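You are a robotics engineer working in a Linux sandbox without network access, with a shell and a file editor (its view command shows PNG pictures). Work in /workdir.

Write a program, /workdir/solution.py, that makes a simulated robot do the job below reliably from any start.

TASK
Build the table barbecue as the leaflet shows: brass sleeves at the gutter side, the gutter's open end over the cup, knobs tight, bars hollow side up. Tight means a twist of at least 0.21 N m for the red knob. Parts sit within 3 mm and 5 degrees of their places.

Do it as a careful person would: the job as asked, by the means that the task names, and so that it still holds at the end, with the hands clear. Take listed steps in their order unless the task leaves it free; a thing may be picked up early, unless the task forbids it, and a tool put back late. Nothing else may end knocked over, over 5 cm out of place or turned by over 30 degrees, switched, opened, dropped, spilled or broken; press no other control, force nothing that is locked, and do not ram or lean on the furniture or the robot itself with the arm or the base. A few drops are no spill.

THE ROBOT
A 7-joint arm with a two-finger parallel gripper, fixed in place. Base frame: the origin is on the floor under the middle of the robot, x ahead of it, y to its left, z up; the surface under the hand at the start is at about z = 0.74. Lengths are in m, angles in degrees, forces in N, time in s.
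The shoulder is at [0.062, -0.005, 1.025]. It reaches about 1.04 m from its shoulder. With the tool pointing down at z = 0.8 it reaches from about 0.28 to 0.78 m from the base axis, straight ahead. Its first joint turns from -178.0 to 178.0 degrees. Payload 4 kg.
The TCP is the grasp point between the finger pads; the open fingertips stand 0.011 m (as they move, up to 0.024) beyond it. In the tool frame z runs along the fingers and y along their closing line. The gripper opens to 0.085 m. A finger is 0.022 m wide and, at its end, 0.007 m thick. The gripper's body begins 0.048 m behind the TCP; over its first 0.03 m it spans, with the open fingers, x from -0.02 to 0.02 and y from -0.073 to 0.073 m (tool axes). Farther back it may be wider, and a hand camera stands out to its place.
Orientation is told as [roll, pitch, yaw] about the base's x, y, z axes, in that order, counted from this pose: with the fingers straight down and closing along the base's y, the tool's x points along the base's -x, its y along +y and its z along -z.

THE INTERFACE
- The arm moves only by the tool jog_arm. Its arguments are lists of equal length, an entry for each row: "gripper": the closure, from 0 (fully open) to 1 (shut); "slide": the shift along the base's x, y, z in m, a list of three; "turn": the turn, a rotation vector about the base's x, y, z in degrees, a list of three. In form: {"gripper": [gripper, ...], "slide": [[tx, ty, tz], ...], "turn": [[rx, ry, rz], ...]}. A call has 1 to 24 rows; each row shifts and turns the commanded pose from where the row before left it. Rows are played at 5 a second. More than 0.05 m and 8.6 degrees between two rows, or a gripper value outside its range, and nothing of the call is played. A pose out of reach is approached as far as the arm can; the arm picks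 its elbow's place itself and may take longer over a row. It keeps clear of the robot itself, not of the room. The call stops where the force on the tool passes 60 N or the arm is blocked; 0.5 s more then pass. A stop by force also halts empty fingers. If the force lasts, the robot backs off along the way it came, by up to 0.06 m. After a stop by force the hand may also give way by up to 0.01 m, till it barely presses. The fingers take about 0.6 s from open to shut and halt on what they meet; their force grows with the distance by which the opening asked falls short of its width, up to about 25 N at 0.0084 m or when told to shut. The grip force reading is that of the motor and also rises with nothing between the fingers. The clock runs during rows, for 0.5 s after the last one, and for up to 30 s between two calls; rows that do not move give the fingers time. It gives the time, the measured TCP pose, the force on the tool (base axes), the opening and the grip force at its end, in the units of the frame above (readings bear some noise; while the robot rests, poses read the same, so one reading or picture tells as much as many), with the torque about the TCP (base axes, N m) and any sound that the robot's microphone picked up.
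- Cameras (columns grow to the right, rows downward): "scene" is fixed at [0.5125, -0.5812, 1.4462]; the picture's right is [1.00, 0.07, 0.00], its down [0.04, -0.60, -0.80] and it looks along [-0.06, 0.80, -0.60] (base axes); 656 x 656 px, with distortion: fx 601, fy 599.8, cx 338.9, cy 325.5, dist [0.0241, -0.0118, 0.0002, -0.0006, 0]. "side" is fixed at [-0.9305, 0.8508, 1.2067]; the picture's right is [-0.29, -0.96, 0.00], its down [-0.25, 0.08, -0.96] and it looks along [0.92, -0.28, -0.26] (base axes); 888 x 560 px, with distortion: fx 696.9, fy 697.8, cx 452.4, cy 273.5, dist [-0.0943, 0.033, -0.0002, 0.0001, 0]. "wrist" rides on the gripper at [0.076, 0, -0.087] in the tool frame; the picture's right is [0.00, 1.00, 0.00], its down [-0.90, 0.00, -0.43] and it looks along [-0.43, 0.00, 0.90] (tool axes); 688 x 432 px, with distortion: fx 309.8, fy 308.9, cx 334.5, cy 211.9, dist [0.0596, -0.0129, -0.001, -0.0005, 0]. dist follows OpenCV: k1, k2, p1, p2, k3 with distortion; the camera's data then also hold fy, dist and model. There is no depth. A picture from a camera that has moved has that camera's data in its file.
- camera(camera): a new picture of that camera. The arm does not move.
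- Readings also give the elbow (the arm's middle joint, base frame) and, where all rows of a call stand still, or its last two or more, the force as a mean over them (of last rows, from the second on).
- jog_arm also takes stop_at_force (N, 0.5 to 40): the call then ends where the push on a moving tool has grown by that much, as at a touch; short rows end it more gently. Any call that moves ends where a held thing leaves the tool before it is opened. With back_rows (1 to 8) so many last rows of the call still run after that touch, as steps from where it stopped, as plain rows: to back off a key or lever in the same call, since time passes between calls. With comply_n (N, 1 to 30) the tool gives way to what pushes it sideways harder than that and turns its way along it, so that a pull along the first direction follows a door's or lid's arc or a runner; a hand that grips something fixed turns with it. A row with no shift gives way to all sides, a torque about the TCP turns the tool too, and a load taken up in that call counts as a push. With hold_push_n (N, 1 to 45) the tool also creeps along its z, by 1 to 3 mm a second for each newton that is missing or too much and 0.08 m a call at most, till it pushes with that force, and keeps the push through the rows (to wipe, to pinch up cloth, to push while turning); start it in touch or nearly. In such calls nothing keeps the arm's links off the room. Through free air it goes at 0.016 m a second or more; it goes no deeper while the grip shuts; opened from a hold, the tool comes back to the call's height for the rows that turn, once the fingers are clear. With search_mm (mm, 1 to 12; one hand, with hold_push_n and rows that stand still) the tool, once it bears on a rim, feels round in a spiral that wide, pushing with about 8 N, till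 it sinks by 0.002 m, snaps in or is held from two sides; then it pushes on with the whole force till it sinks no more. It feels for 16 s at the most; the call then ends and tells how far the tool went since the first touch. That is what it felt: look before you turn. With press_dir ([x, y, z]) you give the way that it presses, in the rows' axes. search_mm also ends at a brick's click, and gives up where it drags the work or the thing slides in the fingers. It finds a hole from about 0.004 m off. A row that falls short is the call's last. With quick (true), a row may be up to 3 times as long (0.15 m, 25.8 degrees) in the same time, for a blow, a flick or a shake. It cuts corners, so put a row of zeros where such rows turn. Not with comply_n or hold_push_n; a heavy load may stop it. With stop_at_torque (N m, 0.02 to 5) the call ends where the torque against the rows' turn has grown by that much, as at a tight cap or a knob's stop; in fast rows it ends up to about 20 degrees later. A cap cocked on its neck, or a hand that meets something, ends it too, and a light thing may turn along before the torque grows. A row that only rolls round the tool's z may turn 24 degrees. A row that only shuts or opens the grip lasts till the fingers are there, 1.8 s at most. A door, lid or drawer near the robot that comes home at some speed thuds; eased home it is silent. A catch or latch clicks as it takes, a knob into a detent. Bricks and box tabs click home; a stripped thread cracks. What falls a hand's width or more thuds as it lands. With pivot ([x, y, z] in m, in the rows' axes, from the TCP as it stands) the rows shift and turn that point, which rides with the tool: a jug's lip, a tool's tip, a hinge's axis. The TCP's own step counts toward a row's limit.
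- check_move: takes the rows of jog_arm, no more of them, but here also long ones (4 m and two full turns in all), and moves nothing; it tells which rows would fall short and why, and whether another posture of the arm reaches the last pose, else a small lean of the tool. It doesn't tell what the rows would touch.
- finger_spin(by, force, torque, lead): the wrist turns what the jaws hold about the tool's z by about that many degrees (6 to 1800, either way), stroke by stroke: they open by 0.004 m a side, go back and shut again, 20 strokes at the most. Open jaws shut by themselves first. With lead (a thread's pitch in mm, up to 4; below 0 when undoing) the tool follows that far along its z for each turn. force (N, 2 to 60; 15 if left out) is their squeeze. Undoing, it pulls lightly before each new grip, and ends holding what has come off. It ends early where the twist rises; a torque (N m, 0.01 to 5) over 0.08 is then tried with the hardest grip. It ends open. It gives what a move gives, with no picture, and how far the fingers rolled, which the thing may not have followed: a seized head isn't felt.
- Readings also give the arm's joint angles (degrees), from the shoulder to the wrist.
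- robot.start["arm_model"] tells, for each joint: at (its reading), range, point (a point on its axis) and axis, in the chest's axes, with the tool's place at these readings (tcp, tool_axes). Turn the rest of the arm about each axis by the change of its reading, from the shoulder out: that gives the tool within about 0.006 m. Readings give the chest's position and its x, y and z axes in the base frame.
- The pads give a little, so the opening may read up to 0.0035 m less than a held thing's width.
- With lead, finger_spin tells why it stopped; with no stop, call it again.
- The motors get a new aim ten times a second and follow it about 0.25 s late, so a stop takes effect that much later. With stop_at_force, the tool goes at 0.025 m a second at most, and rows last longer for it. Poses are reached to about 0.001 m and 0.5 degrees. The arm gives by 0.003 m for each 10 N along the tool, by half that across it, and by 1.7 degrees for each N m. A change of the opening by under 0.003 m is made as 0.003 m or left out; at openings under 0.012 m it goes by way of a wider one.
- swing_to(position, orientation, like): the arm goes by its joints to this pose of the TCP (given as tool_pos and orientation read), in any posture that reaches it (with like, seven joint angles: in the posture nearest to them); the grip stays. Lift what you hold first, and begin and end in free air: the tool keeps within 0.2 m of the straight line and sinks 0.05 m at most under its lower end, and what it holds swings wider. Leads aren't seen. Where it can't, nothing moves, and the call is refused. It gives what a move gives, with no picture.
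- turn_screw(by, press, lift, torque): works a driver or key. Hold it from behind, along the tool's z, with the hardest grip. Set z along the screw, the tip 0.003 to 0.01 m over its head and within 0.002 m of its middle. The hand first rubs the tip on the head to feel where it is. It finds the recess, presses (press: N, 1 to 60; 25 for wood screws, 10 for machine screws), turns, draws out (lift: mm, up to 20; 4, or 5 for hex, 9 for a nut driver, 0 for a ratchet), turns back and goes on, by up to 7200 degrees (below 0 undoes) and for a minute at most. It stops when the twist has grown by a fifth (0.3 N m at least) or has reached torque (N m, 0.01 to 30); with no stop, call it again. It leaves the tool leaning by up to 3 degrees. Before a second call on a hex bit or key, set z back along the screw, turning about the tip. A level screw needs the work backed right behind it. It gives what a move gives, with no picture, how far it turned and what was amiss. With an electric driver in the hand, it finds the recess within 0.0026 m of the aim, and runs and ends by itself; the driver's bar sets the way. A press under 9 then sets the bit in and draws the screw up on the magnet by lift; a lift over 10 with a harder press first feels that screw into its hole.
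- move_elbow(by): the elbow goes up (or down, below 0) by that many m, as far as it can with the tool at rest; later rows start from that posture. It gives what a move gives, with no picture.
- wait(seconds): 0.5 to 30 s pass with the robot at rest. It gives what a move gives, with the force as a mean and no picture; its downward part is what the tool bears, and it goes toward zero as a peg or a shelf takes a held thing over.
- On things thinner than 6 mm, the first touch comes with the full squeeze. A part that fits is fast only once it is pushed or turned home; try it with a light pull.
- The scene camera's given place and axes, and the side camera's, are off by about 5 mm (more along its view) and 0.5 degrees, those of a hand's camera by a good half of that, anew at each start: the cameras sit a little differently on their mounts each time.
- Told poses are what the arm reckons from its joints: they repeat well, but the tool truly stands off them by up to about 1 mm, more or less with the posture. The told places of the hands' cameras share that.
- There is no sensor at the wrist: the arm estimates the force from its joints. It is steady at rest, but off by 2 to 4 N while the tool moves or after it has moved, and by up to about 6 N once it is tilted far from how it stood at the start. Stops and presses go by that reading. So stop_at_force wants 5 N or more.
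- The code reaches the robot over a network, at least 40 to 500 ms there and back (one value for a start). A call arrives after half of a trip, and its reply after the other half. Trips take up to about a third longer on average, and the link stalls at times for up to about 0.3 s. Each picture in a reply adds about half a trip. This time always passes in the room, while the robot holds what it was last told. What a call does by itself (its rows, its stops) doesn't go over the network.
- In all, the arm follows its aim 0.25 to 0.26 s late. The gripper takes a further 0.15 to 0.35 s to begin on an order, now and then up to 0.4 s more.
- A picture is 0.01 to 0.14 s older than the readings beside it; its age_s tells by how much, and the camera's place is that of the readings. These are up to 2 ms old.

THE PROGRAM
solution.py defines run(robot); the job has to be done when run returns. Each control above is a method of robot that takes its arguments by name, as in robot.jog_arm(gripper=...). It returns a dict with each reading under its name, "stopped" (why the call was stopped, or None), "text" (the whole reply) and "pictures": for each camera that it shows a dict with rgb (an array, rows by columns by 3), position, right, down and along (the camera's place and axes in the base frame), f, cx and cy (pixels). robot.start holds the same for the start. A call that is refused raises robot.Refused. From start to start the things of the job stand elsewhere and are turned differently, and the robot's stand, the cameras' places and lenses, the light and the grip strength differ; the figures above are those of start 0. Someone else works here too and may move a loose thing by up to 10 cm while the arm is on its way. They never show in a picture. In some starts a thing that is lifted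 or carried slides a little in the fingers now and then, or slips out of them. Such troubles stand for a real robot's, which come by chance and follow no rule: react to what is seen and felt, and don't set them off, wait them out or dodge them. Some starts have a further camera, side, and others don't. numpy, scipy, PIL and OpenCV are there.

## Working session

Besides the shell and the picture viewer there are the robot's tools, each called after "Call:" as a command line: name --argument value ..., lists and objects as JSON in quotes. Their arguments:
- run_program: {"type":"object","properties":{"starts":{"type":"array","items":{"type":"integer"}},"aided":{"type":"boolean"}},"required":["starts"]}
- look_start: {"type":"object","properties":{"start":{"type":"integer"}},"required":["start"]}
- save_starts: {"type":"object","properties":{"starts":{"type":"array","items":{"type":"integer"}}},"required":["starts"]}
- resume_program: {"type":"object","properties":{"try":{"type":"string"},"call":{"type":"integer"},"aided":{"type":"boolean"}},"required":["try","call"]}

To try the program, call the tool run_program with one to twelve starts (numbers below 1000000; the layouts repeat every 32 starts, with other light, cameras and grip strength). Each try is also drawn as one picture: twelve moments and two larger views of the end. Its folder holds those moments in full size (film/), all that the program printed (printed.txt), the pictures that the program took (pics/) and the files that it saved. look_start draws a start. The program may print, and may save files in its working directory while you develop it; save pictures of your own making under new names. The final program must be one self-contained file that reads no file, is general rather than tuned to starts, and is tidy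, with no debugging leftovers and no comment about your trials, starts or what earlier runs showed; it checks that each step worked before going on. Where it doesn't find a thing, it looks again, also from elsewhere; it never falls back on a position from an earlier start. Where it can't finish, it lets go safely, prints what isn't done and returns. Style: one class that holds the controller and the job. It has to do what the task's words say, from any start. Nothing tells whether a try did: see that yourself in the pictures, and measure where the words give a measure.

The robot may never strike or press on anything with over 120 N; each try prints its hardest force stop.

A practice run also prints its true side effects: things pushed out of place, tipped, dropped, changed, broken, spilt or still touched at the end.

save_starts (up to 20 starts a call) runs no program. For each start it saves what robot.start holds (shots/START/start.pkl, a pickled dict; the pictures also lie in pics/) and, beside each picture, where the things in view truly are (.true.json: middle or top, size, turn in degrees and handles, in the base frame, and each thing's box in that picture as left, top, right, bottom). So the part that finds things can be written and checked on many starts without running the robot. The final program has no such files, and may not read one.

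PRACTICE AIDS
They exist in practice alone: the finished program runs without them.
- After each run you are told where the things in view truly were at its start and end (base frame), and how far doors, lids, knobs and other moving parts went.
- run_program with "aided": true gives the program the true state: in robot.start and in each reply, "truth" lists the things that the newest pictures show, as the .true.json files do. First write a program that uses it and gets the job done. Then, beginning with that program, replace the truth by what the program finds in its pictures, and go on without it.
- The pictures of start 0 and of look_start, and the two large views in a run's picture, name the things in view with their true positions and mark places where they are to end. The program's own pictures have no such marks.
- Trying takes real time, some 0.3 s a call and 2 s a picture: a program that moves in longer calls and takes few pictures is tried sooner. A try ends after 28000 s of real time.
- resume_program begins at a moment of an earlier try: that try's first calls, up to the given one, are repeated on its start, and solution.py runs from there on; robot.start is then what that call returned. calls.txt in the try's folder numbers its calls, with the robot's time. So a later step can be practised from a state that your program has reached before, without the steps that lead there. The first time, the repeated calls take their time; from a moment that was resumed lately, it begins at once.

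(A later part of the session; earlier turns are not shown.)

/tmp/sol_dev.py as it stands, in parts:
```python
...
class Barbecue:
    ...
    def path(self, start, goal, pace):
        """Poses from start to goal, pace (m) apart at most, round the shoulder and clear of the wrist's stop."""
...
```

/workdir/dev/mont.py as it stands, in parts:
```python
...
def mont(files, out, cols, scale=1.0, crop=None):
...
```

```bash
cd /workdir && ls -la . src dev runs | head -100 && cat src/00_head.py src/10_shapes.py
```

```text
.:
total 60
drwxr-xr-x  9 agent agent  4096 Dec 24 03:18 .
drwxr-xr-x 22 root  root   4096 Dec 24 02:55 ..
drwxr-xr-x  2 agent agent  4096 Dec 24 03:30 dev
drwxr-xr-x  2 agent agent  4096 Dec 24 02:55 pics
drwxr-xr-x 12 agent agent  4096 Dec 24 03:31 runs
drwxr-xr-x 34 agent agent  4096 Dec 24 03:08 shots
-rw-r--r--  1 agent agent 23182 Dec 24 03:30 solution.py
drwxr-xr-x  2 agent agent  4096 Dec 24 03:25 src
drwxr-xr-x  3 agent agent  4096 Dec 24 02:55 start0
drwxr-xr-x  2 agent agent  4096 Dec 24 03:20 v

dev:
total 80
drwxr-xr-x 2 agent agent 4096 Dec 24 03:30 .
drwxr-xr-x 9 agent agent 4096 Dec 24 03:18 ..
-rw-r--r-- 1 agent agent 1056 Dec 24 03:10 arm0.py
-rw-r--r-- 1 agent agent  353 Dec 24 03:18 build.py
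-rw-r--r-- 1 agent agent 1331 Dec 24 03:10 geo.py
-rw-r--r-- 1 agent agent 1242 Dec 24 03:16 leaf.py
-rw-r--r-- 1 agent agent  187 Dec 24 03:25 mk.py
-rw-r--r-- 1 agent agent  630 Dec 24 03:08 mont.py
-rw-r--r-- 1 agent agent 2171 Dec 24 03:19 pfit.py
-rw-r--r-- 1 agent agent  966 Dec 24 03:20 reach.py
-rw-r--r-- 1 agent agent  646 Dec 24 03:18 t1.py
-rw-r--r-- 1 agent agent  917 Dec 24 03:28 t2.py
-rw-r--r-- 1 agent agent 1596 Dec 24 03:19 t3.py
-rw-r--r-- 1 agent agent  204 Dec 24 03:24 t4.py
-rw-r--r-- 1 agent agent  798 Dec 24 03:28 t5.py
-rw-r--r-- 1 agent agent 2270 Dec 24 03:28 t6.py
-rw-r--r-- 1 agent agent   61 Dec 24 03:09 tab.py
-rw-r--r-- 1 agent agent 3375 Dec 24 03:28 vis.py
-rw-r--r-- 1 agent agent 1804 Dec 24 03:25 x1.py
-rw-r--r-- 1 agent agent 1061 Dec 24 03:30 x2.py

runs:
total 48
drwxr-xr-x 12 agent agent 4096 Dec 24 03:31 .
drwxr-xr-x  9 agent agent 4096 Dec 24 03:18 ..
drwxr-xr-x  3 agent agent 4096 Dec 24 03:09 003_start5
drwxr-xr-x  4 agent agent 4096 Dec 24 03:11 004_start0
drwxr-xr-x  4 agent agent 4096 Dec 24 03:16 005_start0
drwxr-xr-x  4 agent agent 4096 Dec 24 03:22 006_start0
drwxr-xr-x  4 agent agent 4096 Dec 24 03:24 007_start0
drwxr-xr-x  4 agent agent 4096 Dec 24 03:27 008_start0
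drwxr-xr-x  4 agent agent 4096 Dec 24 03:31 009_start13
drwxr-xr-x  4 agent agent 4096 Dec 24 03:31 009_start2
drwxr-xr-x  4 agent agent 4096 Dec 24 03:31 009_start27
drwxr-xr-x  4 agent agent 4096 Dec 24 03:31 009_start9

src:
total 40
drwxr-xr-x 2 agent agent 4096 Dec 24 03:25 .
drwxr-xr-x 9 agent agent 4096 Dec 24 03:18 ..
-rw-r--r-- 1 agent agent 1124 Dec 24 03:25 00_head.py
-rw-r--r-- 1 agent agent 5624 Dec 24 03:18 10_shapes.py
-rw-r--r-- 1 agent agent 3490 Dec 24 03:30 15_models.py
-rw-r--r-- 1 agent agent 7137 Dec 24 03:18 20_camera.py
-rw-r--r-- 1 agent agent 4745 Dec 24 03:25 40_arm.py
"""Builds the table barbecue as its leaflet shows."""
import math
from types import SimpleNamespace as Obj

import cv2
import numpy as np
from scipy.spatial import ConvexHull
from scipy.spatial.transform import Rotation as Rot

MM = 0.001
DEG = math.pi / 180
UP = np.array([0.0, 0.0, 1.0])
TABLE = 0.74
MOUNT_SPREAD = (3 * MM,) * 3 + (0.4 * DEG,) * 3
FINGERS_DOWN = np.diag([-1.0, 1.0, -1.0])
FULL_OPENING = 0.085
HAND_LENGTH = 0.3095
STRETCH = (0.26, 0.715)
WRIST_TURN = 150 * DEG


def wrap(angle):
    return (angle + math.pi) % (2 * math.pi) - math.pi


class Barbecue:
    """The controller and the job."""

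    def __init__(self, robot):
        self.robot = robot
        start = robot.start
        model = start['arm_model']
        self.shoulder = np.array(start['chest position']) + [model['point'][0][0], model['point'][0][1], 0]
        self.aim = None
        self.note(start)
        self.closure = 0.0
        self.mount, self.mount_error = np.eye(4), np.eye(4)
        self.mount = np.linalg.inv(self.tool) @ self.view_of(start['pictures']['wrist']).told
        self.hands = {}
        self.make_shapes()

    # ------------------------------------------------------------------ shapes

    @staticmethod
    def pose(position=(0, 0, 0), yaw=0.0, turn=None):
        """A 4 x 4 pose from a position and either a yaw (rad) or a rotation matrix."""
        T = np.eye(4)
        T[:3, :3] = Rot.from_euler('z', yaw).as_matrix() if turn is None else turn
        T[:3, 3] = position
        return T

    @staticmethod
    def apply(T, points):
        return np.asarray(points, float) @ T[:3, :3].T + T[:3, 3]

    @staticmethod
    def yaw_of(T):
        return math.atan2(T[1, 0], T[0, 0])

    @staticmethod
    def angle_between(A, B):
        """The angle (degrees) between the rotations of two poses."""
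        return math.degrees(Rot.from_matrix(A[:3, :3] @ B[:3, :3].T).magnitude())

    @staticmethod
    def prism(axis, outline, start, end):
        """A convex outline (mm, in the two other axes) drawn out along an axis."""
        outline = np.array(outline, float)
        ends = [np.insert(outline, axis, a, axis=1) * MM for a in (start, end)]
        edges = list(zip(*ends))
        for ring in ends:
            edges += zip(ring, np.roll(ring, 1, axis=0))
        corners = np.vstack(ends)
        planes = np.unique(ConvexHull(corners).equations.round(7), axis=0)
        return Obj(corners=corners, planes=planes, edges=edges, rod=None)

    def box(self, x0, x1, y0, y1, z0, z1):
        return self.prism(2, [(x0, y0), (x1, y0), (x1, y1), (x0, y1)], z0, z1)

    def rod(self, x, y, radius, z0, z1):
        """An upright cylinder (mm)."""
        a = np.arange(20) * math.pi / 10
        solid = self.prism(2, np.c_[x + radius * np.cos(a), y + radius * np.sin(a)], z0, z1)
        solid.edges, solid.rod = [], np.array([x, y, radius, z0, z1]) * MM
        return solid

    def shape(self, solids, rings=(), step=3.0):
        """Samples the creases and rims of a union of solids; rings (x, y, radius, z) are hole rims."""
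        rods = [s.rod for s in solids if s.rod is not None]
        points, tangents, lines = [], [], []
        for a, b in (edge for s in solids for edge in s.edges):
            length = np.linalg.norm(b - a)
            n = max(1, round(length / (step * MM)))
            points.append(a + np.outer((np.arange(n) + 0.5) / n, b - a))
            tangents.append(np.tile((b - a) / length, (n, 1)))
        circles = [(x, y, r, z) for x, y, r, z0, z1 in rods for z in (z0, z1)]
        for x, y, r, z in circles + [np.array(ring) * MM for ring in rings]:
            n = max(16, round(2 * math.pi * r / (step * MM)))
            a = np.arange(n) * 2 * math.pi / n
            points.append(np.c_[x + r * np.cos(a), y + r * np.sin(a), np.full(n, z)])
            tangents.append(np.c_[-np.sin(a), np.cos(a), np.zeros(n)])
        lines = np.concatenate([np.full(len(p), i) for i, p in enumerate(points)])
        points, tangents = np.vstack(points), np.vstack(tangents)
        keep = self.is_crease(solids, points, tangents) | (lines > lines.max() - len(circles) - len(rings))
        corners = np.vstack([s.corners for s in solids])
        return Obj(solids=solids, rods=rods, step=step * MM, points=points[keep], tangents=tangents[keep],
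                   lines=lines[keep], low=corners.min(0), high=corners.max(0))

    @staticmethod
    def is_crease(solids, points, tangents):
        """False for samples that lie inside the union or on a flat joint of two solids."""
        u = np.cross(tangents, [0.31, 0.57, 0.76])
        u /= np.linalg.norm(u, axis=1, keepdims=True)
        a = np.arange(24) * math.pi / 12
        around = points[:, None] + 0.3 * MM * (u[:, None] * np.cos(a)[:, None]
                                               + np.cross(tangents, u)[:, None] * np.sin(a)[:, None])
        inside = np.zeros(around.shape[:2], bool)
        for s in solids:
            inside |= (around @ s.planes[:, :3].T + s.planes[:, 3]).max(-1) < 1e-6
        count = inside.sum(1)
        return (count < 11) | ((count > 13) & (count < 22))

    @staticmethod
    def hidden(solids, points, eye):
        """True where a solid lies between a point and the eye (all in one frame)."""
        out = np.zeros(len(points), bool)
        rays = eye - points
        first = 0.3 * MM / np.linalg.norm(rays, axis=1)
        for s in solids:
            height = points @ s.planes[:, :3].T + s.planes[:, 3] + 0.15 * MM
            slope = rays @ s.planes[:, :3].T
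            slope[np.abs(slope) < 1e-12] = 1e-12
            t = -height / slope
            enter = np.maximum(np.where(slope < 0, t, 0).max(1), first)
            out |= enter < np.where(slope > 0, t, 1).min(1)
        return out

    def contour(self, shape, eye):
        """The edge samples of a shape that an eye (in the shape's frame) sees, with the rods' flanks."""
        points, tangents, lines = [shape.points], [shape.tangents], [shape.lines]
        for x, y, r, z0, z1 in shape.rods:
            way = math.atan2(eye[1] - y, eye[0] - x)
            far = math.hypot(eye[0] - x, eye[1] - y)
            if far > 1.2 * r:
                z = np.arange(z0 + shape.step / 2, z1, shape.step)
                for a in (way - math.acos(r / far), way + math.acos(r / far)):
                    points.append(np.c_[np.full((len(z), 2), (x + r * math.cos(a), y + r * math.sin(a))), z])
                    tangents.append(np.tile(UP, (len(z), 1)))
                    lines.append(np.full(len(z), -1))
        points, tangents, lines = np.vstack(points), np.vstack(tangents), np.concatenate(lines)
        seen = ~self.hidden(shape.solids, points, eye)
        return points[seen], tangents[seen], lines[seen]
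```

```bash
cd /workdir && cat src/15_models.py src/20_camera.py
```

```text
    def make_shapes(self):
        """The parts and the base in mm: x runs along a thing, z up from its foot."""
        box, rod, prism = self.box, self.rod, self.prism
        base = [box(-149.8, 149.8, -94.8, 94.8, 20, 25), box(107.4, 156.6, -142.5, -97, 9, 15.5),
                box(107.4, 156.6, -145, -95, 5, 9)]
        rail, bar, gutter = [], [], [box(-125, 125, -10, 10, 0, 8.5), box(-125, -122.5, -10, 10, 0, 20)]
        for s in (-1, 1):
            base += [box(-149.8, 149.8, 92 * s, 94.8 * s, 25, 47.8), box(147 * s, 149.8 * s, -94.8, 94.8, 25, 47.8),
                     box(-101.5, 101.5, 7.4 * s, 11.2 * s, 25, 29.5), box(-101.5, 101.5, 69.5 * s, 73.3 * s, 25, 29.5),
                     box(65.2 * s, 74.8 * s, -134.8, -94.8, 40.5, 48), box(65.2 * s, 74.8 * s, -132, -100, 48, 55),
                     box(65.2 * s, 74.8 * s, -132, -130, 55, 60.5), box(65.2 * s, 74.8 * s, -102, -100, 55, 60.5)]
            bar += [prism(0, [(0, 5.3), (12 * s, 17.2), (9.5 * s, 18.1), (0, 9)], -115, 115),
                    prism(0, [(12 * s, 17.2), (12 * s, 22), (9.5 * s, 22), (9.5 * s, 18.1)], -115, 115)]
            gutter += [box(-125, 125, 10 * s, 12.9 * s, 0, 20)]
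            rail += [prism(1, [(100 * s, 0), (150 * s, 0), (150 * s, 16), (109 * s, 16), (100 * s, 7)], -9, 9)]
            for t in (-1, 1):
                base += [box(123 * s, 147 * s, 68 * t, 92 * t, 25, 50), rod(135 * s, 80 * t, 3.8, 50, 103 + 5 * t),
                         box(101.5 * s, 105.3 * s, 7.4 * t, 73.3 * t, 25, 29.5)]
                bar += [prism(0, [(0, 0), (11.8 * s, 0), (11.8 * s, 17), (0, 5.3)], 92.8 * t, 96.6 * t)]
        rail += [prism(1, [(x, 0), (x + 40, 0), (x + 40, 7), (x + 31, 16), (x + 9, 16), (x, 7)], -9, 9)
                 for x in range(-100, 100, 40)]
        self.shapes = {
            'base': self.shape(base, [(131.6, -120, 18.8, 15.5)], 4.0),
            'brick': self.shape([box(-100, 100, -27.3, 27.3, 0.5, 21.6)]),
            'cup': self.shape([rod(0, 0, 17.5, 1, 34)], [(0, 0, 15.8, 34)], 2.0),
            'gutter': self.shape(gutter),
            'brass sleeve': self.shape([rod(0, 0, 10.45, 0, 22)], [(0, 0, 4.4, 22)], 1.5),
            'black sleeve': self.shape([rod(0, 0, 10.45, 0, 32)], [(0, 0, 4.4, 32)], 1.5),
            'rail': self.shape(rail, [(x, 0, 4.65, 16) for x in (-135, 135)]),
            'knob': self.shape([rod(0, 0, 13.1, 0, 21.5)], step=1.5),
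            'bar': self.shape(bar)}

    @staticmethod
    def tip_length(width):
        """How far the fingertips stand beyond the TCP at an opening."""
        return math.sqrt(0.057 ** 2 - (width / 2 - 0.0057) ** 2) - 0.0329

    def hand_shape(self, width):
        """What the hand hides from its camera, in the tool frame."""
        key = round(width / MM)
        if key not in self.hands:
            w, tip = key / 2, self.tip_length(key * MM) / MM
            links = [(11, [(w, tip), (w + 7.5, tip), (w + 16, tip - 36), (w, tip - 39)]),
                     (14, [(w + 3, tip - 38), (w + 19, tip - 32), (w + 44, tip - 58), (w + 3, tip - 62)]),
                     (20, [(w + 3, tip - 50), (w + 18, tip - 50), (22, -100), (7, -100)]),
                     (10, [(w + 28, tip - 48), (w + 42, tip - 50), (80, -100), (30, -100)])]
            solids = [self.prism(0, np.array(outline) * (s, 1), -half, half) for half, outline in links for s in (-1, 1)]
            self.hands[key] = Obj(solids=solids + [self.box(-20, 20, -40, 40, -100, -53)])
        return self.hands[key]

    # ------------------------------------------------------------------ pictures

    def view_of(self, picture, width=None):
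        """Prepares a picture for measuring; width is the grip's opening, given for the wrist camera."""
        u, _, vt = np.linalg.svd(np.array([picture[k] for k in ('right', 'down', 'along')], float).T)
        rgb = np.asarray(picture['rgb'], np.float32)
        smooth = cv2.GaussianBlur(rgb, (0, 0), 0.7)
        told = self.pose(picture['position'], turn=u @ vt)
        return Obj(rgb=smooth, told=told, width=width, shift=np.eye(4),
                   tool=None if width is None else told @ np.linalg.inv(self.mount),
                   focal=np.array([picture['f'], picture.get('fy', picture['f'])]),
                   centre=np.array([picture['cx'], picture['cy']]),
                   dist=np.array(picture.get('dist', np.zeros(5)), float),
                   dx=cv2.Sobel(smooth, -1, 1, 0, ksize=1, scale=0.5),
                   dy=cv2.Sobel(smooth, -1, 0, 1, ksize=1, scale=0.5))

    def eye(self, view):
        """The camera's pose, with the measured error of its mount."""
        return view.told @ (view.shift if view.tool is None else self.mount_error)

    def project(self, view, points):
        """Pixels of points of the base frame; those behind or far beside the camera get -1000."""
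        eye = self.eye(view)
        q = (points - eye[:3, 3]) @ eye[:3, :3]
        depth = np.maximum(q[..., 2], 1e-4)
        x, y = q[..., 0] / depth, q[..., 1] / depth
        k1, k2, p1, p2, k3 = view.dist
        r = x * x + y * y
        s = 1 + r * (k1 + r * (k2 + r * k3))
        uv = np.stack([x * s + 2 * p1 * x * y + p2 * (r + 2 * x * x),
                       y * s + p1 * (r + 2 * y * y) + 2 * p2 * x * y], -1) * view.focal + view.centre
        uv[r > 2.0] = -1000
        return uv

    @staticmethod
    def sample(image, uv, how=cv2.INTER_LINEAR):
        """Values of an image at pixels given as rows x columns x 2."""
        return cv2.remap(image, uv.astype(np.float32), None, how, borderMode=cv2.BORDER_CONSTANT)

    @staticmethod
    def in_frame(view, uv, margin=4):
        h, w = view.rgb.shape[:2]
        return (uv[..., 0] > margin) & (uv[..., 0] < w - 1 - margin) & (uv[..., 1] > margin) & (uv[..., 1] < h - 1 - margin)

    def visible_edges(self, view, shape, T, others=()):
        """The edge samples of a shape at pose T that a view shows, with their pixels and normals."""
        eye = self.eye(view)[:3, 3]
        local, tangents, lines = self.contour(shape, self.apply(np.linalg.inv(T), eye))
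        points = self.apply(T, local)
        uv = self.project(view, points)
        keep = self.in_frame(view, uv)
        if view.tool is not None:
            others = list(others) + [(self.hand_shape(view.width), view.tool)]
        for other, place in others:
            back = np.linalg.inv(place)
            keep[keep] = ~self.hidden(other.solids, self.apply(back, points[keep]), self.apply(back, eye))
        along = self.project(view, points + MM * tangents @ T[:3, :3].T) - uv
        size = np.linalg.norm(along, axis=1)
        keep &= size > 0.3 * MM * view.focal[0] / np.linalg.norm(points - eye, axis=1)
        along = along[keep] / size[keep, None]
        return Obj(view=view, local=local[keep], tangents=tangents[keep], lines=lines[keep], uv=uv[keep],
                   normal=np.c_[-along[:, 1], along[:, 0]])

    def match_edges(self, edges, reach):
        """Looks across each expected edge for the picture's edge: its offset (px) and its weight."""
        view, normal = edges.view, edges.normal
        if not len(normal):
            edges.offset = edges.weight = np.zeros(0)
            return edges
        steps = np.arange(-reach - 0.5, reach + 0.51, 0.5)
        uv = edges.uv[:, None] + normal[:, None] * steps[:, None]
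        dx, dy = (self.sample(g, uv, cv2.INTER_CUBIC) for g in (view.dx, view.dy))
        nx, ny = normal[:, 0, None, None], normal[:, 1, None, None]
        across = np.linalg.norm(dx * nx + dy * ny, axis=2)
        along = np.linalg.norm(dy * nx - dx * ny, axis=2)
        contrast = across / (self.sample(view.rgb, uv).mean(2) + 40)
        mid = np.s_[:, 1:-1]
        peak = (across[mid] >= across[:, :-2]) & (across[mid] > across[:, 2:]) & (across[mid] > 1.6 * along[mid])
        weight = peak * np.clip((contrast[mid] - 0.02) / 0.06, 0, 1)
        best = (weight * contrast[mid] ** 0.5 * np.exp(-(steps[1:-1] / reach) ** 2)).argmax(1)
        rows = np.arange(len(best))
        a, b, c = (across[rows, best + k] for k in range(3))
        edges.offset = steps[best + 1] + 0.25 * np.clip((c - a) / np.maximum(2 * b - a - c, 1e-6), -1, 1)
        edges.weight = weight[rows, best]
        return edges

    def edge_slopes(self, edges, points):
        """How many pixels across its edge a sample moves for each metre along the base axes."""
        eye = self.eye(edges.view)
        q = (points - eye[:3, 3]) @ eye[:3, :3]
        n = edges.normal * edges.view.focal / q[:, 2:]
        return np.c_[n, -(n * q[:, :2]).sum(1) / q[:, 2]] @ eye[:3, :3].T

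    def nudge(self, twist):
        return self.pose(twist[:3], turn=Rot.from_rotvec(twist[3:]).as_matrix())

    def fit(self, shape, T, views, free, others=(), reaches=(5, 3, 2, 1.5), mount=False):
        """Moves a shape onto the edges in the views.

        free gives how far it may shift (m) and turn (rad) along its own axes. With mount, the error
        of the wrist camera's mount is fitted too. Returns the pose and the share of edges found.
        """
        spread = np.r_[np.maximum(free, 1e-7), np.array(MOUNT_SPREAD) if mount else np.full(6, 1e-7)]
        moved = np.zeros(12)
        for reach in reaches:
            found = [self.match_edges(self.visible_edges(v, shape, T, others), reach) for v in views]
            for scale in (0.6, 0.4, 0.3):
                H, g = np.diag(spread ** -2.0), -moved / spread ** 2
                for e in found:
                    points, eye = self.apply(T, e.local), self.eye(e.view)
                    miss = e.offset + ((e.uv - self.project(e.view, points)) * e.normal).sum(1)
                    slope = self.edge_slopes(e, points)
                    J = np.c_[slope @ T[:3, :3], np.cross(points - T[:3, 3], slope) @ T[:3, :3],
                              -slope @ eye[:3, :3], -np.cross(points - eye[:3, 3], slope) @ eye[:3, :3]]
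                    w = e.weight / (1 + (miss / (scale * reach)) ** 2) ** 2
                    H += J.T @ (J * w[:, None])
                    g += J.T @ (w * miss)
                step = np.linalg.solve(H, g)
                moved += step
                T = T @ self.nudge(step[:6])
                if mount:
                    self.mount_error = self.mount_error @ self.nudge(step[6:])
        found = [self.match_edges(self.visible_edges(v, shape, T, others), 1.5) for v in views]
        hits = np.concatenate([e.weight * (np.abs(e.offset) < 1.0) for e in found])
        return Obj(pose=T, seen=len(hits), share=hits.mean() if len(hits) else 0.0, edges=found,
                   doubt=np.sqrt(np.diag(np.linalg.inv(H))[:6]))
```

```bash
cd /workdir && cat src/40_arm.py dev/mk.py dev/build.py dev/vis.py dev/x2.py dev/mont.py
```

```text
    # ------------------------------------------------------------------ arm

    def hand_pose(self, position, yaw, lean=(0, 0, 0)):
        """The tool pose with the fingers down, turned by yaw and then leant by a rotation vector."""
        turn = Rot.from_rotvec(lean) * Rot.from_euler('z', yaw)
        return self.pose(position, turn=turn.as_matrix() @ FINGERS_DOWN)

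    def yaw_and_lean(self, T):
        axis = np.cross(-UP, T[:3, 2])
        size = np.linalg.norm(axis)
        lean = axis * math.atan2(size, -T[2, 2]) / max(size, 1e-9)
        return self.yaw_of(Rot.from_rotvec(-lean).as_matrix() @ T[:3, :3] @ FINGERS_DOWN), lean

    def bearing(self, position):
        return math.atan2(position[1] - self.shoulder[1], position[0] - self.shoulder[0])

    def wrist_turn(self, T):
        """About the last joint's angle (rad) at a tool pose; 0 has the camera away from the robot."""
        return wrap(self.yaw_and_lean(T)[0] - self.bearing(T[:3, 3]) + math.pi)

    def stretch(self, T):
        """The distance from the shoulder to the wrist at a tool pose."""
        return np.linalg.norm(T[:3, 3] - HAND_LENGTH * T[:3, 2] - self.shoulder)

    def reachable(self, T):
        return STRETCH[0] < self.stretch(T) < STRETCH[1] and abs(self.wrist_turn(T)) < WRIST_TURN

    def note(self, reply):
        """Keeps a reply's readings; where the arm stopped or fell short, it is aimed where it is."""
        self.state = reply
        turn = Rot.from_euler('xyz', reply['orientation'], degrees=True).as_matrix() @ FINGERS_DOWN
        self.tool = self.pose(reply['tool_pos'], turn=turn)
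        self.width = reply['gripper_width']
        if reply['stopped'] or self.aim is None or not self.near(self.tool, self.aim, 6 * MM, 3):
            self.aim = self.tool.copy()
        return reply

    def near(self, A, B, distance, degrees):
        return np.linalg.norm(A[:3, 3] - B[:3, 3]) < distance and self.angle_between(A, B) < degrees

    def path(self, start, goal, pace):
        """Poses from start to goal, pace (m) apart at most, round the shoulder and clear of the wrist's stop."""
        (yaw0, lean0), (yaw1, lean1) = self.yaw_and_lean(start), self.yaw_and_lean(goal)
        p0, p1 = start[:3, 3], goal[:3, 3]
        sweep = wrap(self.bearing(p1) - self.bearing(p0))
        wrist = self.wrist_turn(start)
        if abs(wrist) > 2.4 and start is self.aim:
            joint = self.state['joint angles'][6] * DEG
            wrist = joint + wrap(wrist - joint)
        turn = self.wrist_turn(goal) - wrist + sweep
        if self.angle_between(start, goal) < 3 and abs(sweep) < 0.1:
            turn = wrap(yaw1 - yaw0)
        r0, r1 = (np.linalg.norm((p - self.shoulder)[:2]) for p in (p0, p1))
        length = math.hypot(np.linalg.norm(p1 - p0), 0.3 * sweep * max(r0, r1) * (abs(sweep) > 0.5))
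        n = max(1, math.ceil(length / pace - 1e-6), math.ceil((abs(turn) + np.linalg.norm(lean1 - lean0)) / (8 * DEG)))
        poses = []
        for t in np.arange(1, n + 1) / n:
            p = p0 + t * (p1 - p0)
            if abs(sweep) > 0.5:
                a, r = self.bearing(p0) + t * sweep, r0 + t * (r1 - r0)
                p[:2] = self.shoulder[:2] + r * np.array([math.cos(a), math.sin(a)])
            poses.append(self.hand_pose(p, yaw0 + t * turn, lean0 + t * (lean1 - lean0)))
        return poses

    def play(self, poses, **options):
        """Sends poses as rows; returns why the arm stopped, or None."""
        for k in range(0, len(poses), 24):
            chain = [self.aim] + poses[k:k + 24]
            steps = list(zip(chain, chain[1:]))
            self.aim = chain[-1]
            self.note(self.robot.jog_arm(
                gripper=[self.closure] * len(steps),
                slide=[(b[:3, 3] - a[:3, 3]).tolist() for a, b in steps],
                turn=[Rot.from_matrix(b[:3, :3] @ a[:3, :3].T).as_rotvec(degrees=True).tolist() for a, b in steps],
                **options))
            if self.state['stopped'] or self.aim is not chain[-1]:
                return self.state['stopped'] or 'fell short'
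        return None

    def move(self, *goals, pace=0.04, **options):
        poses = []
        for goal in goals:
            poses += self.path(poses[-1] if poses else self.aim, goal, pace)
        return self.play(poses, **options)

    @staticmethod
    def shifted(T, shift):
        T = T.copy()
        T[:3, 3] += shift
        return T

    def set_opening(self, width):
        self.closure = float(np.clip(1 - width / FULL_OPENING, 0, 1))
        self.play([self.aim])

    def look(self, camera='wrist'):
        picture = self.robot.camera(camera=camera)['pictures'][camera]
        return self.view_of(picture, self.width if camera == 'wrist' else None)

import sys; sys.path.insert(0,'/workdir/dev')
import build
open('/workdir/solution.py','w').write(build.source(int(sys.argv[2]) if len(sys.argv)>2 else 98)+'\n'+open(sys.argv[1]).read())
import glob,sys,os
def source(upto=99):
    return ''.join(open(f).read() for f in sorted(glob.glob('/workdir/src/*.py')) if int(os.path.basename(f)[:2])<=upto)
def module(upto=99):
    import types
    m=types.ModuleType('sol'); open('/tmp/sol_dev.py','w').write(source(upto)); exec(compile(source(upto),'/tmp/sol_dev.py','exec'),m.__dict__); return m
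import sys; sys.path.insert(0,'/workdir/dev')
from geo import *
from mont import mont
import build
S=build.module(); MM=1e-3; DEG=np.pi/180
def bare():
    b=S.Barbecue.__new__(S.Barbecue); b.hands={}; b.mount_error=np.eye(4)
    c,s=0.90255,0.43058
    b.mount=b.pose([0.0756,0.0005,-0.0865],turn=np.array([[0,1,0],[-c,0,-s],[-s,0,c]]).T)
    b.make_shapes(); return b
def wv(b,path,width=0.085): 
    v=b.view_of(load(path),width if 'wrist' in path else None); v.path=path; return v
def draw(b,v,items,scale=2,crop=None,others=(),rot=True):
    im=cv2.resize(cv2.imread(v.path),None,fx=scale,fy=scale,interpolation=cv2.INTER_CUBIC)
    im=(255*(im/255.)**0.8).astype(np.uint8)
    for shape,T in items:
        e=b.match_edges(b.visible_edges(v,shape,T,others),1.5)
        for uv,w,o in zip(e.uv,e.weight,e.offset):
            col=(0,255,0) if w>0.3 and abs(o)<1 else (255,0,255)
            cv2.circle(im,tuple(np.round(((uv+.5)*scale-.5)*16).astype(int).tolist()),14,col,-1,cv2.LINE_AA,4)
    if crop is not None: im=im[int(crop[1]*scale):int(crop[3]*scale),int(crop[0]*scale):int(crop[2]*scale)]
    return cv2.rotate(im,cv2.ROTATE_180) if rot and v.tool is not None else im
def lines_report(b,shape,T,views,reach=3,others=(),minn=8):
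    acc={}
    for v in views:
        e=b.match_edges(b.visible_edges(v,shape,T,others),reach)
        if not len(e.uv): continue
        sl=b.edge_slopes(e,b.apply(T,e.local))@T[:3,:3]
        for i in np.unique(e.lines):
            k=(e.lines==i)&(e.weight>0.3)
            if k.any(): acc.setdefault(i,[]).append((sl[k],e.offset[k],e.weight[k]))
    for i,L in sorted(acc.items()):
        if i<0: continue
        J,r,w=[np.concatenate(x) for x in zip(*L)]
        if len(r)<minn: continue
        p=shape.points[shape.lines==i]; t=shape.tangents[shape.lines==i]; J=J*MM
        ring=np.abs(t@t[0]).min()<0.9
        x=np.zeros(3)
        for it in range(10):
            ww=w/(1+((r-J@x)/0.6)**2); x=np.linalg.solve(J.T@(J*ww[:,None])+np.eye(3)*0.5,J.T@(ww*r))
        sd=np.sqrt(np.diag(np.linalg.inv(J.T@(J*ww[:,None])+np.eye(3)*0.5)))
        m=p.mean(0)/MM
        print('%3d'%i,'ring' if ring else 'xyz'[np.abs(t[0]).argmax()],np.round(m,1),'->',' '.join('%.1f'%a if s<0.5 else '-' for a,s in zip(m+x,sd)),'n',len(r),'r %.2f'%np.median(np.abs(r-J@x)))
def around(b,v,P,r):
    uv=b.project(v,np.array([P]))[0]; return [max(0,int(uv[0]-r)),max(0,int(uv[1]-r)),int(uv[0]+r),int(uv[1]+r)]
def ortho(b,v,T,x0,x1,y0,y1,z,s=0.25,axis=2):
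    X,Y=np.meshgrid(np.arange(x0,x1,s),np.arange(y1,y0,-s))
    P=np.insert(np.stack([X,Y],-1),axis,z,axis=2)*MM
    uv=b.project(v,b.apply(T,P))
    im=b.sample(cv2.imread(v.path),uv,cv2.INTER_LANCZOS4)
    im=(255*(im/255.)**0.7).astype(np.uint8)
    for x in range(int(np.ceil(x0/10))*10,int(x1),10):
        u=int(round((x-x0)/s)); cv2.line(im,(u,0),(u,8),(0,255,255)); cv2.putText(im,str(x),(u-10,20),0,0.35,(0,255,255))
        for y in range(int(np.ceil(y0/10))*10,int(y1),10): cv2.circle(im,(u,int(round((y1-y)/s))),1,(0,255,255),-1)
    for y in range(int(np.ceil(y0/10))*10,int(y1),10):
        u=int(round((y1-y)/s)); cv2.putText(im,str(y),(2,u+4),0,0.35,(0,255,255))
    return im
f5=sorted(glob.glob('/workdir/runs/005_start0/pics/*wrist.png')); f4=sorted(glob.glob('/workdir/runs/004_start0/pics/*wrist.png'))
f8=sorted(glob.glob('/workdir/runs/008_start0/pics/*wrist.png'))
def run(robot):
    b=Barbecue(robot)
    th=robot.start['truth']; th=th['things'] if isinstance(th,dict) else th
    g=[t for t in th if t['name']=='fat gutter'][0]
    yaw=wrap(2*(g['yaw']+45)*DEG)/2-45*DEG
    yaw=-45*DEG if abs(yaw+45*DEG)<0.3 else -90*DEG
    c=np.array(g['centre'])+0.21*np.array([-math.sin(yaw),math.cos(yaw),0])
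    a0=b.bearing(c); print(a0/DEG)
    def polar(a,r,z,lean,turn=0):
        u=np.array([math.cos(a),math.sin(a),0]); p=b.shoulder+r*u; p[2]=z
        return b.hand_pose(p,a-math.pi+turn*DEG,lean*DEG*np.cross(u,UP))
    for da,r,z,lean in ((-42,0.45,1.0,10),(-42,0.64,1.02,25),(0,0.55,1.0,20),(42,0.64,1.02,25),(42,0.45,1.0,10),(0,0.42,1.0,10)):
        print(b.move(polar(a0+da*DEG,r,z,lean)),b.state['joint angles']); b.look()
    r0=np.linalg.norm((c-b.shoulder)[:2])
    for da,r,z,lean,turn in ((0,r0-0.1,0.95,0,130),(0,r0-0.04,0.93,10,60),(0,r0-0.04,0.93,25,0),(0,r0-0.04,0.93,10,-60),(0,r0-0.1,0.95,0,-130)):
        print(b.move(polar(a0+da*DEG,r,z,lean,turn)),b.state['joint angles']); b.look()
    b.look('scene')
import cv2, sys, numpy as np
def mont(files, out, cols, scale=1.0, crop=None):
    ims=[]
    for f in files:
        im=cv2.imread(f) if isinstance(f,str) else f
        if crop: im=im[crop[1]:crop[3],crop[0]:crop[2]]
        im=cv2.resize(im,None,fx=scale,fy=scale,interpolation=cv2.INTER_AREA if scale<1 else cv2.INTER_CUBIC)
        ims.append(im)
    h=max(i.shape[0] for i in ims); w=max(i.shape[1] for i in ims)
    rows=(len(ims)+cols-1)//cols
    M=np.zeros((rows*h,cols*w,3),np.uint8)
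    for k,i in enumerate(ims):
        M[(k//cols)*h:(k//cols)*h+i.shape[0],(k%cols)*w:(k%cols)*w+i.shape[1]]=i
    cv2.imwrite(out,M)
```

```bash
cd /workdir && cat dev/geo.py dev/t6.py dev/t5.py && ls runs/009_start9/pics && python3 -c "
import sys; sys.path.insert(0,'dev')
from mont import mont
import glob
f=sorted(glob.glob('runs/009_start9/pics/*wrist.png'))
print(f)
mont(f[1:7],'v/a.png',3,0.7)
"
```

```text
import numpy as np, cv2, json, pickle, glob
from scipy.spatial.transform import Rotation as Rot
def load(path):
    d=json.load(open(path.replace('.png','.json')))
    for k in ('position','right','down','along','dist'): d[k]=np.array(d[k],float)
    d['rgb']=cv2.imread(path)[:,:,::-1].copy()
    return d
def K(c): return np.array([[c['f'],0,c['cx']],[0,c['fy'],c['cy']],[0,0,1.]])
def axes(c):
    M=np.array([c['right'],c['down'],c['along']]); u,_,v=np.linalg.svd(M); return u@v
def proj(c,P):
    P=np.asarray(P,float); q=(P-c['position'])@axes(c).T
    x=q[...,0]/q[...,2]; y=q[...,1]/q[...,2]; k1,k2,p1,p2,k3=c['dist']; r=x*x+y*y
    s=1+r*(k1+r*(k2+r*k3))
    return np.stack([c['f']*(x*s+2*p1*x*y+p2*(r+2*x*x))+c['cx'],c['fy']*(y*s+p1*(r+2*y*y)+2*p2*x*y)+c['cy']],-1)
def ray(c,uv):
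    uv=np.asarray(uv,float).reshape(-1,1,2)
    n=cv2.undistortPoints(uv,K(c),c['dist']).reshape(-1,2)
    d=np.c_[n,np.ones(len(n))]@axes(c)
    return d/np.linalg.norm(d,axis=1,keepdims=True)
def hit(c,uv,z):
    d=ray(c,uv); return c['position']+d*((z-c['position'][2])/d[:,2])[:,None]
def tri(cs,uvs):
    A=np.zeros((3,3)); b=np.zeros(3)
    for c,uv in zip(cs,uvs):
        d=ray(c,uv)[0]; M=np.eye(3)-np.outer(d,d); A+=M; b+=M@c['position']
    p=np.linalg.solve(A,b)
    return p,[np.round(proj(c,p)-uv,1) for c,uv in zip(cs,uvs)]
from pfit import *
b=bare(); T,b.mount_error=pickle.load(open('v/cal1.pkl','rb'))
box,rod,prism=b.box,b.rod,b.prism
allv=[wv(b,f) for f in f4[1:]+f5[14:]+f8[1:7]]
def inst(L,free=[.003,.003,0,0,0,.02]):
    out=[]
    for x,y,a in L:
        T=b.pose([x,y,0.74],a*DEG); vs=[v for v in allv if b.in_frame(v,b.project(v,T[None,:3,3]),-60)[0] and np.linalg.norm(b.eye(v)[:3,3]-T[:3,3])<0.33]
        out.append([T,vs,free])
    return out
def brick(p): return b.shape([box(-p.L,p.L,-p.W,p.W,p.z0,p.H)])
pfit(b,brick,dict(L=100,W=27.5,H=22,z0=0),inst([(.531,.184,42),(.628,.124,54)]))
def sleeve(p): return b.shape([rod(0,0,p.R,p.z0,p.H)],[(0,0,p.r,p.H)],2)
F=[.003,.003,0,0,0,0]
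pfit(b,sleeve,dict(R=10.5,r=4.7,H=32,z0=0),inst([(.288,.25,0),(.447,.29,0)],F))
pfit(b,sleeve,dict(R=10.5,r=4.7,H=22,z0=0),inst([(.267,.338,0),(.165,.404,0)],F))
pfit(b,sleeve,dict(R=17.5,r=15.5,H=34,z0=0),inst([(.767,.257,0)],F))
def knob(p): return b.shape([rod(0,0,p.R,p.z0,p.H)],(),2)
pfit(b,knob,dict(R=13,H=18,z0=1),inst([(.3362,.2811,0),(.3962,.190,0),(.2375,.378,0)],F),reaches=(6,5,4,3,3,2))
def rail(p):
    xs=[-p.L]+[x for c in range(-100,101,40) for x in (c,)]+[p.L]
    B=[]
    for a,c in zip(xs,xs[1:]):
        o=[(a,0),(c,0)]+([(c,p.H)] if c==p.L else [(c,p.zn),(c-p.n,p.H)])+([(a,p.H)] if a==-p.L else [(a+p.n,p.H),(a,p.zn)])
        B.append(prism(1,o,-p.W,p.W))
    return b.shape(B,[(s*p.hx,0,p.r,p.H) for s in (-1,1)])
pfit(b,rail,dict(L=150,W=9,H=16,zn=7,n=9,hx=135,r=4.8),inst([(.716,.076,42),(.773,.02,55)]))
def bar(p):
    B=[]
    for s in (-1,1):
        B+=[prism(0,[(0,p.z0),(p.W*s,p.z1),(p.W*s,p.z1+.01),(p.w*s,p.z3),(0,p.z2)],-p.L,p.L),prism(0,[(p.W*s,p.z1),(p.W*s,p.H),(p.w*s,p.H),(p.w*s,p.z3)],-p.L,p.L)]
        for t in (-1,1): B+=[prism(0,[(0,0),(p.fw*s,0),(p.fw*s,p.z1-.1),(0,p.z0)],p.f0*t,p.f1*t)]
    return b.shape(B)
pfit(b,bar,dict(L=115,W=12,w=9.5,H=22,z0=6.5,z1=18,z2=10,z3=19.5,f0=92.5,f1=96.5,fw=11.9),inst([(.216,.524,45),(.198,.569,44),(.103,.719,37)]))
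def gut(p):
    B=[prism(1,[(-p.L,0),(p.L,0),(p.L,p.f1),(-p.L,p.f0)],-p.w,p.w),box(-p.L,-p.e,-p.w,p.w,0,p.H)]+[box(-p.L,p.L,p.w*s,p.W*s,0,p.H) for s in (-1,1)]
    return b.shape(B)
pfit(b,gut,dict(L=125,W=13,w=10.5,H=20,f0=7,f1=7,e=122.5),inst([(.304,.382,-45)]),reaches=(4,4,3,3,2,1.5))
from vis import *
b=bare(); T,b.mount_error=pickle.load(open('v/cal1.pkl','rb'))
ims=[]
for i,w in ((6,0.085),(7,0.055),(8,0.035),(10,0.021)):
    v=wv(b,f8[i],w)
    U,V=np.meshgrid(np.arange(0,688,2.),np.arange(0,432,2.))
    n=cv2.undistortPoints(np.stack([U,V],-1).reshape(-1,1,2),K(load(v.path)),v.dist).reshape(-1,2)
    eye=b.eye(v); P=b.apply(np.linalg.inv(v.tool)@eye,np.c_[n,np.ones(len(n))]*0.3)
    m=b.hidden(b.hand_shape(w).solids,P,(np.linalg.inv(v.tool)@eye)[:3,3]).reshape(U.shape).astype(np.uint8)
    im=(255*(cv2.imread(v.path)/255.)**0.6).astype(np.uint8)
    cs,_=cv2.findContours(cv2.resize(m,(688,432),interpolation=0),cv2.RETR_LIST,cv2.CHAIN_APPROX_NONE); cv2.drawContours(im,cs,-1,(0,255,0),1)
    ims.append(cv2.rotate(im,cv2.ROTATE_180)[:260])
mont(ims,'v/a.png',2,1.2)
000_scene.json
000_scene.png
000_side.json
000_side.png
000_wrist.json
000_wrist.png
004_wrist.json
004_wrist.png
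006_wrist.json
006_wrist.png
009_wrist.json
009_wrist.png
011_wrist.json
011_wrist.png
014_wrist.json
014_wrist.png
016_wrist.json
016_wrist.png
019_wrist.json
019_wrist.png
021_wrist.json
021_wrist.png
024_wrist.json
024_wrist.png
026_wrist.json
026_wrist.png
029_wrist.json
029_wrist.png
030_scene.json
030_scene.png
['runs/009_start9/pics/000_wrist.png', 'runs/009_start9/pics/004_wrist.png', 'runs/009_start9/pics/006_wrist.png', 'runs/009_start9/pics/009_wrist.png', 'runs/009_start9/pics/011_wrist.png', 'runs/009_start9/pics/014_wrist.png', 'runs/009_start9/pics/016_wrist.png', 'runs/009_start9/pics/019_wrist.png', 'runs/009_start9/pics/021_wrist.png', 'runs/009_start9/pics/024_wrist.png', 'runs/009_start9/pics/026_wrist.png', 'runs/009_start9/pics/029_wrist.png']
```

View /workdir/start0/pics/000_scene.png

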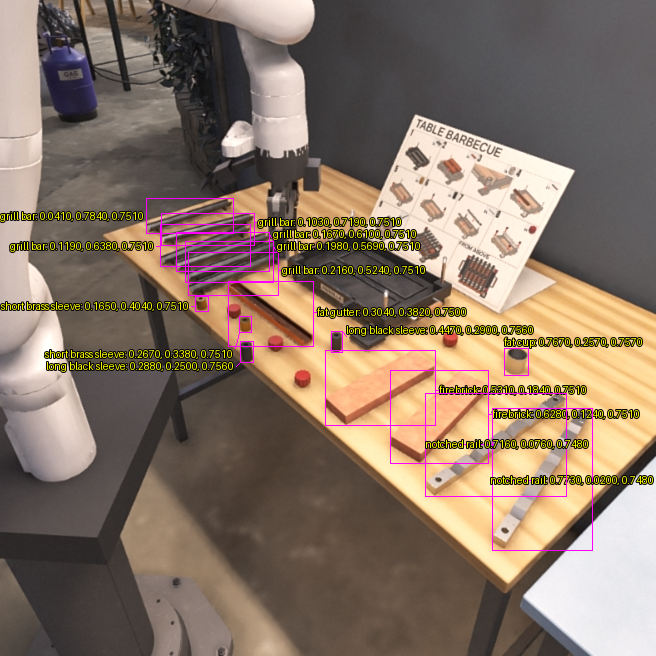

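View /workdir/v/a.png

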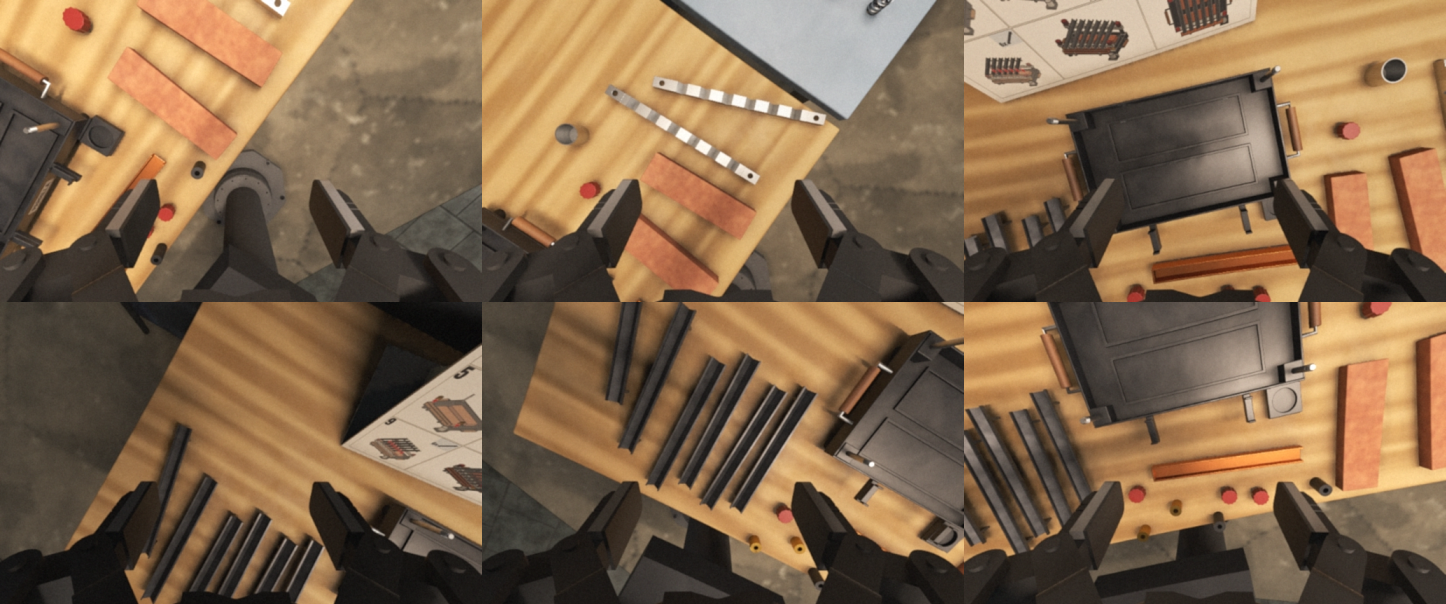

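```bash
cd /workdir && python3 -c "
import sys; sys.path.insert(0,'dev')
from mont import mont
import glob
f=['shots/%d/pics/000_scene.png'%i for i in (1,3,6,9,13,22)]
mont(f,'v/b.png',3,0.75)
"
```

```text
(no output)
```

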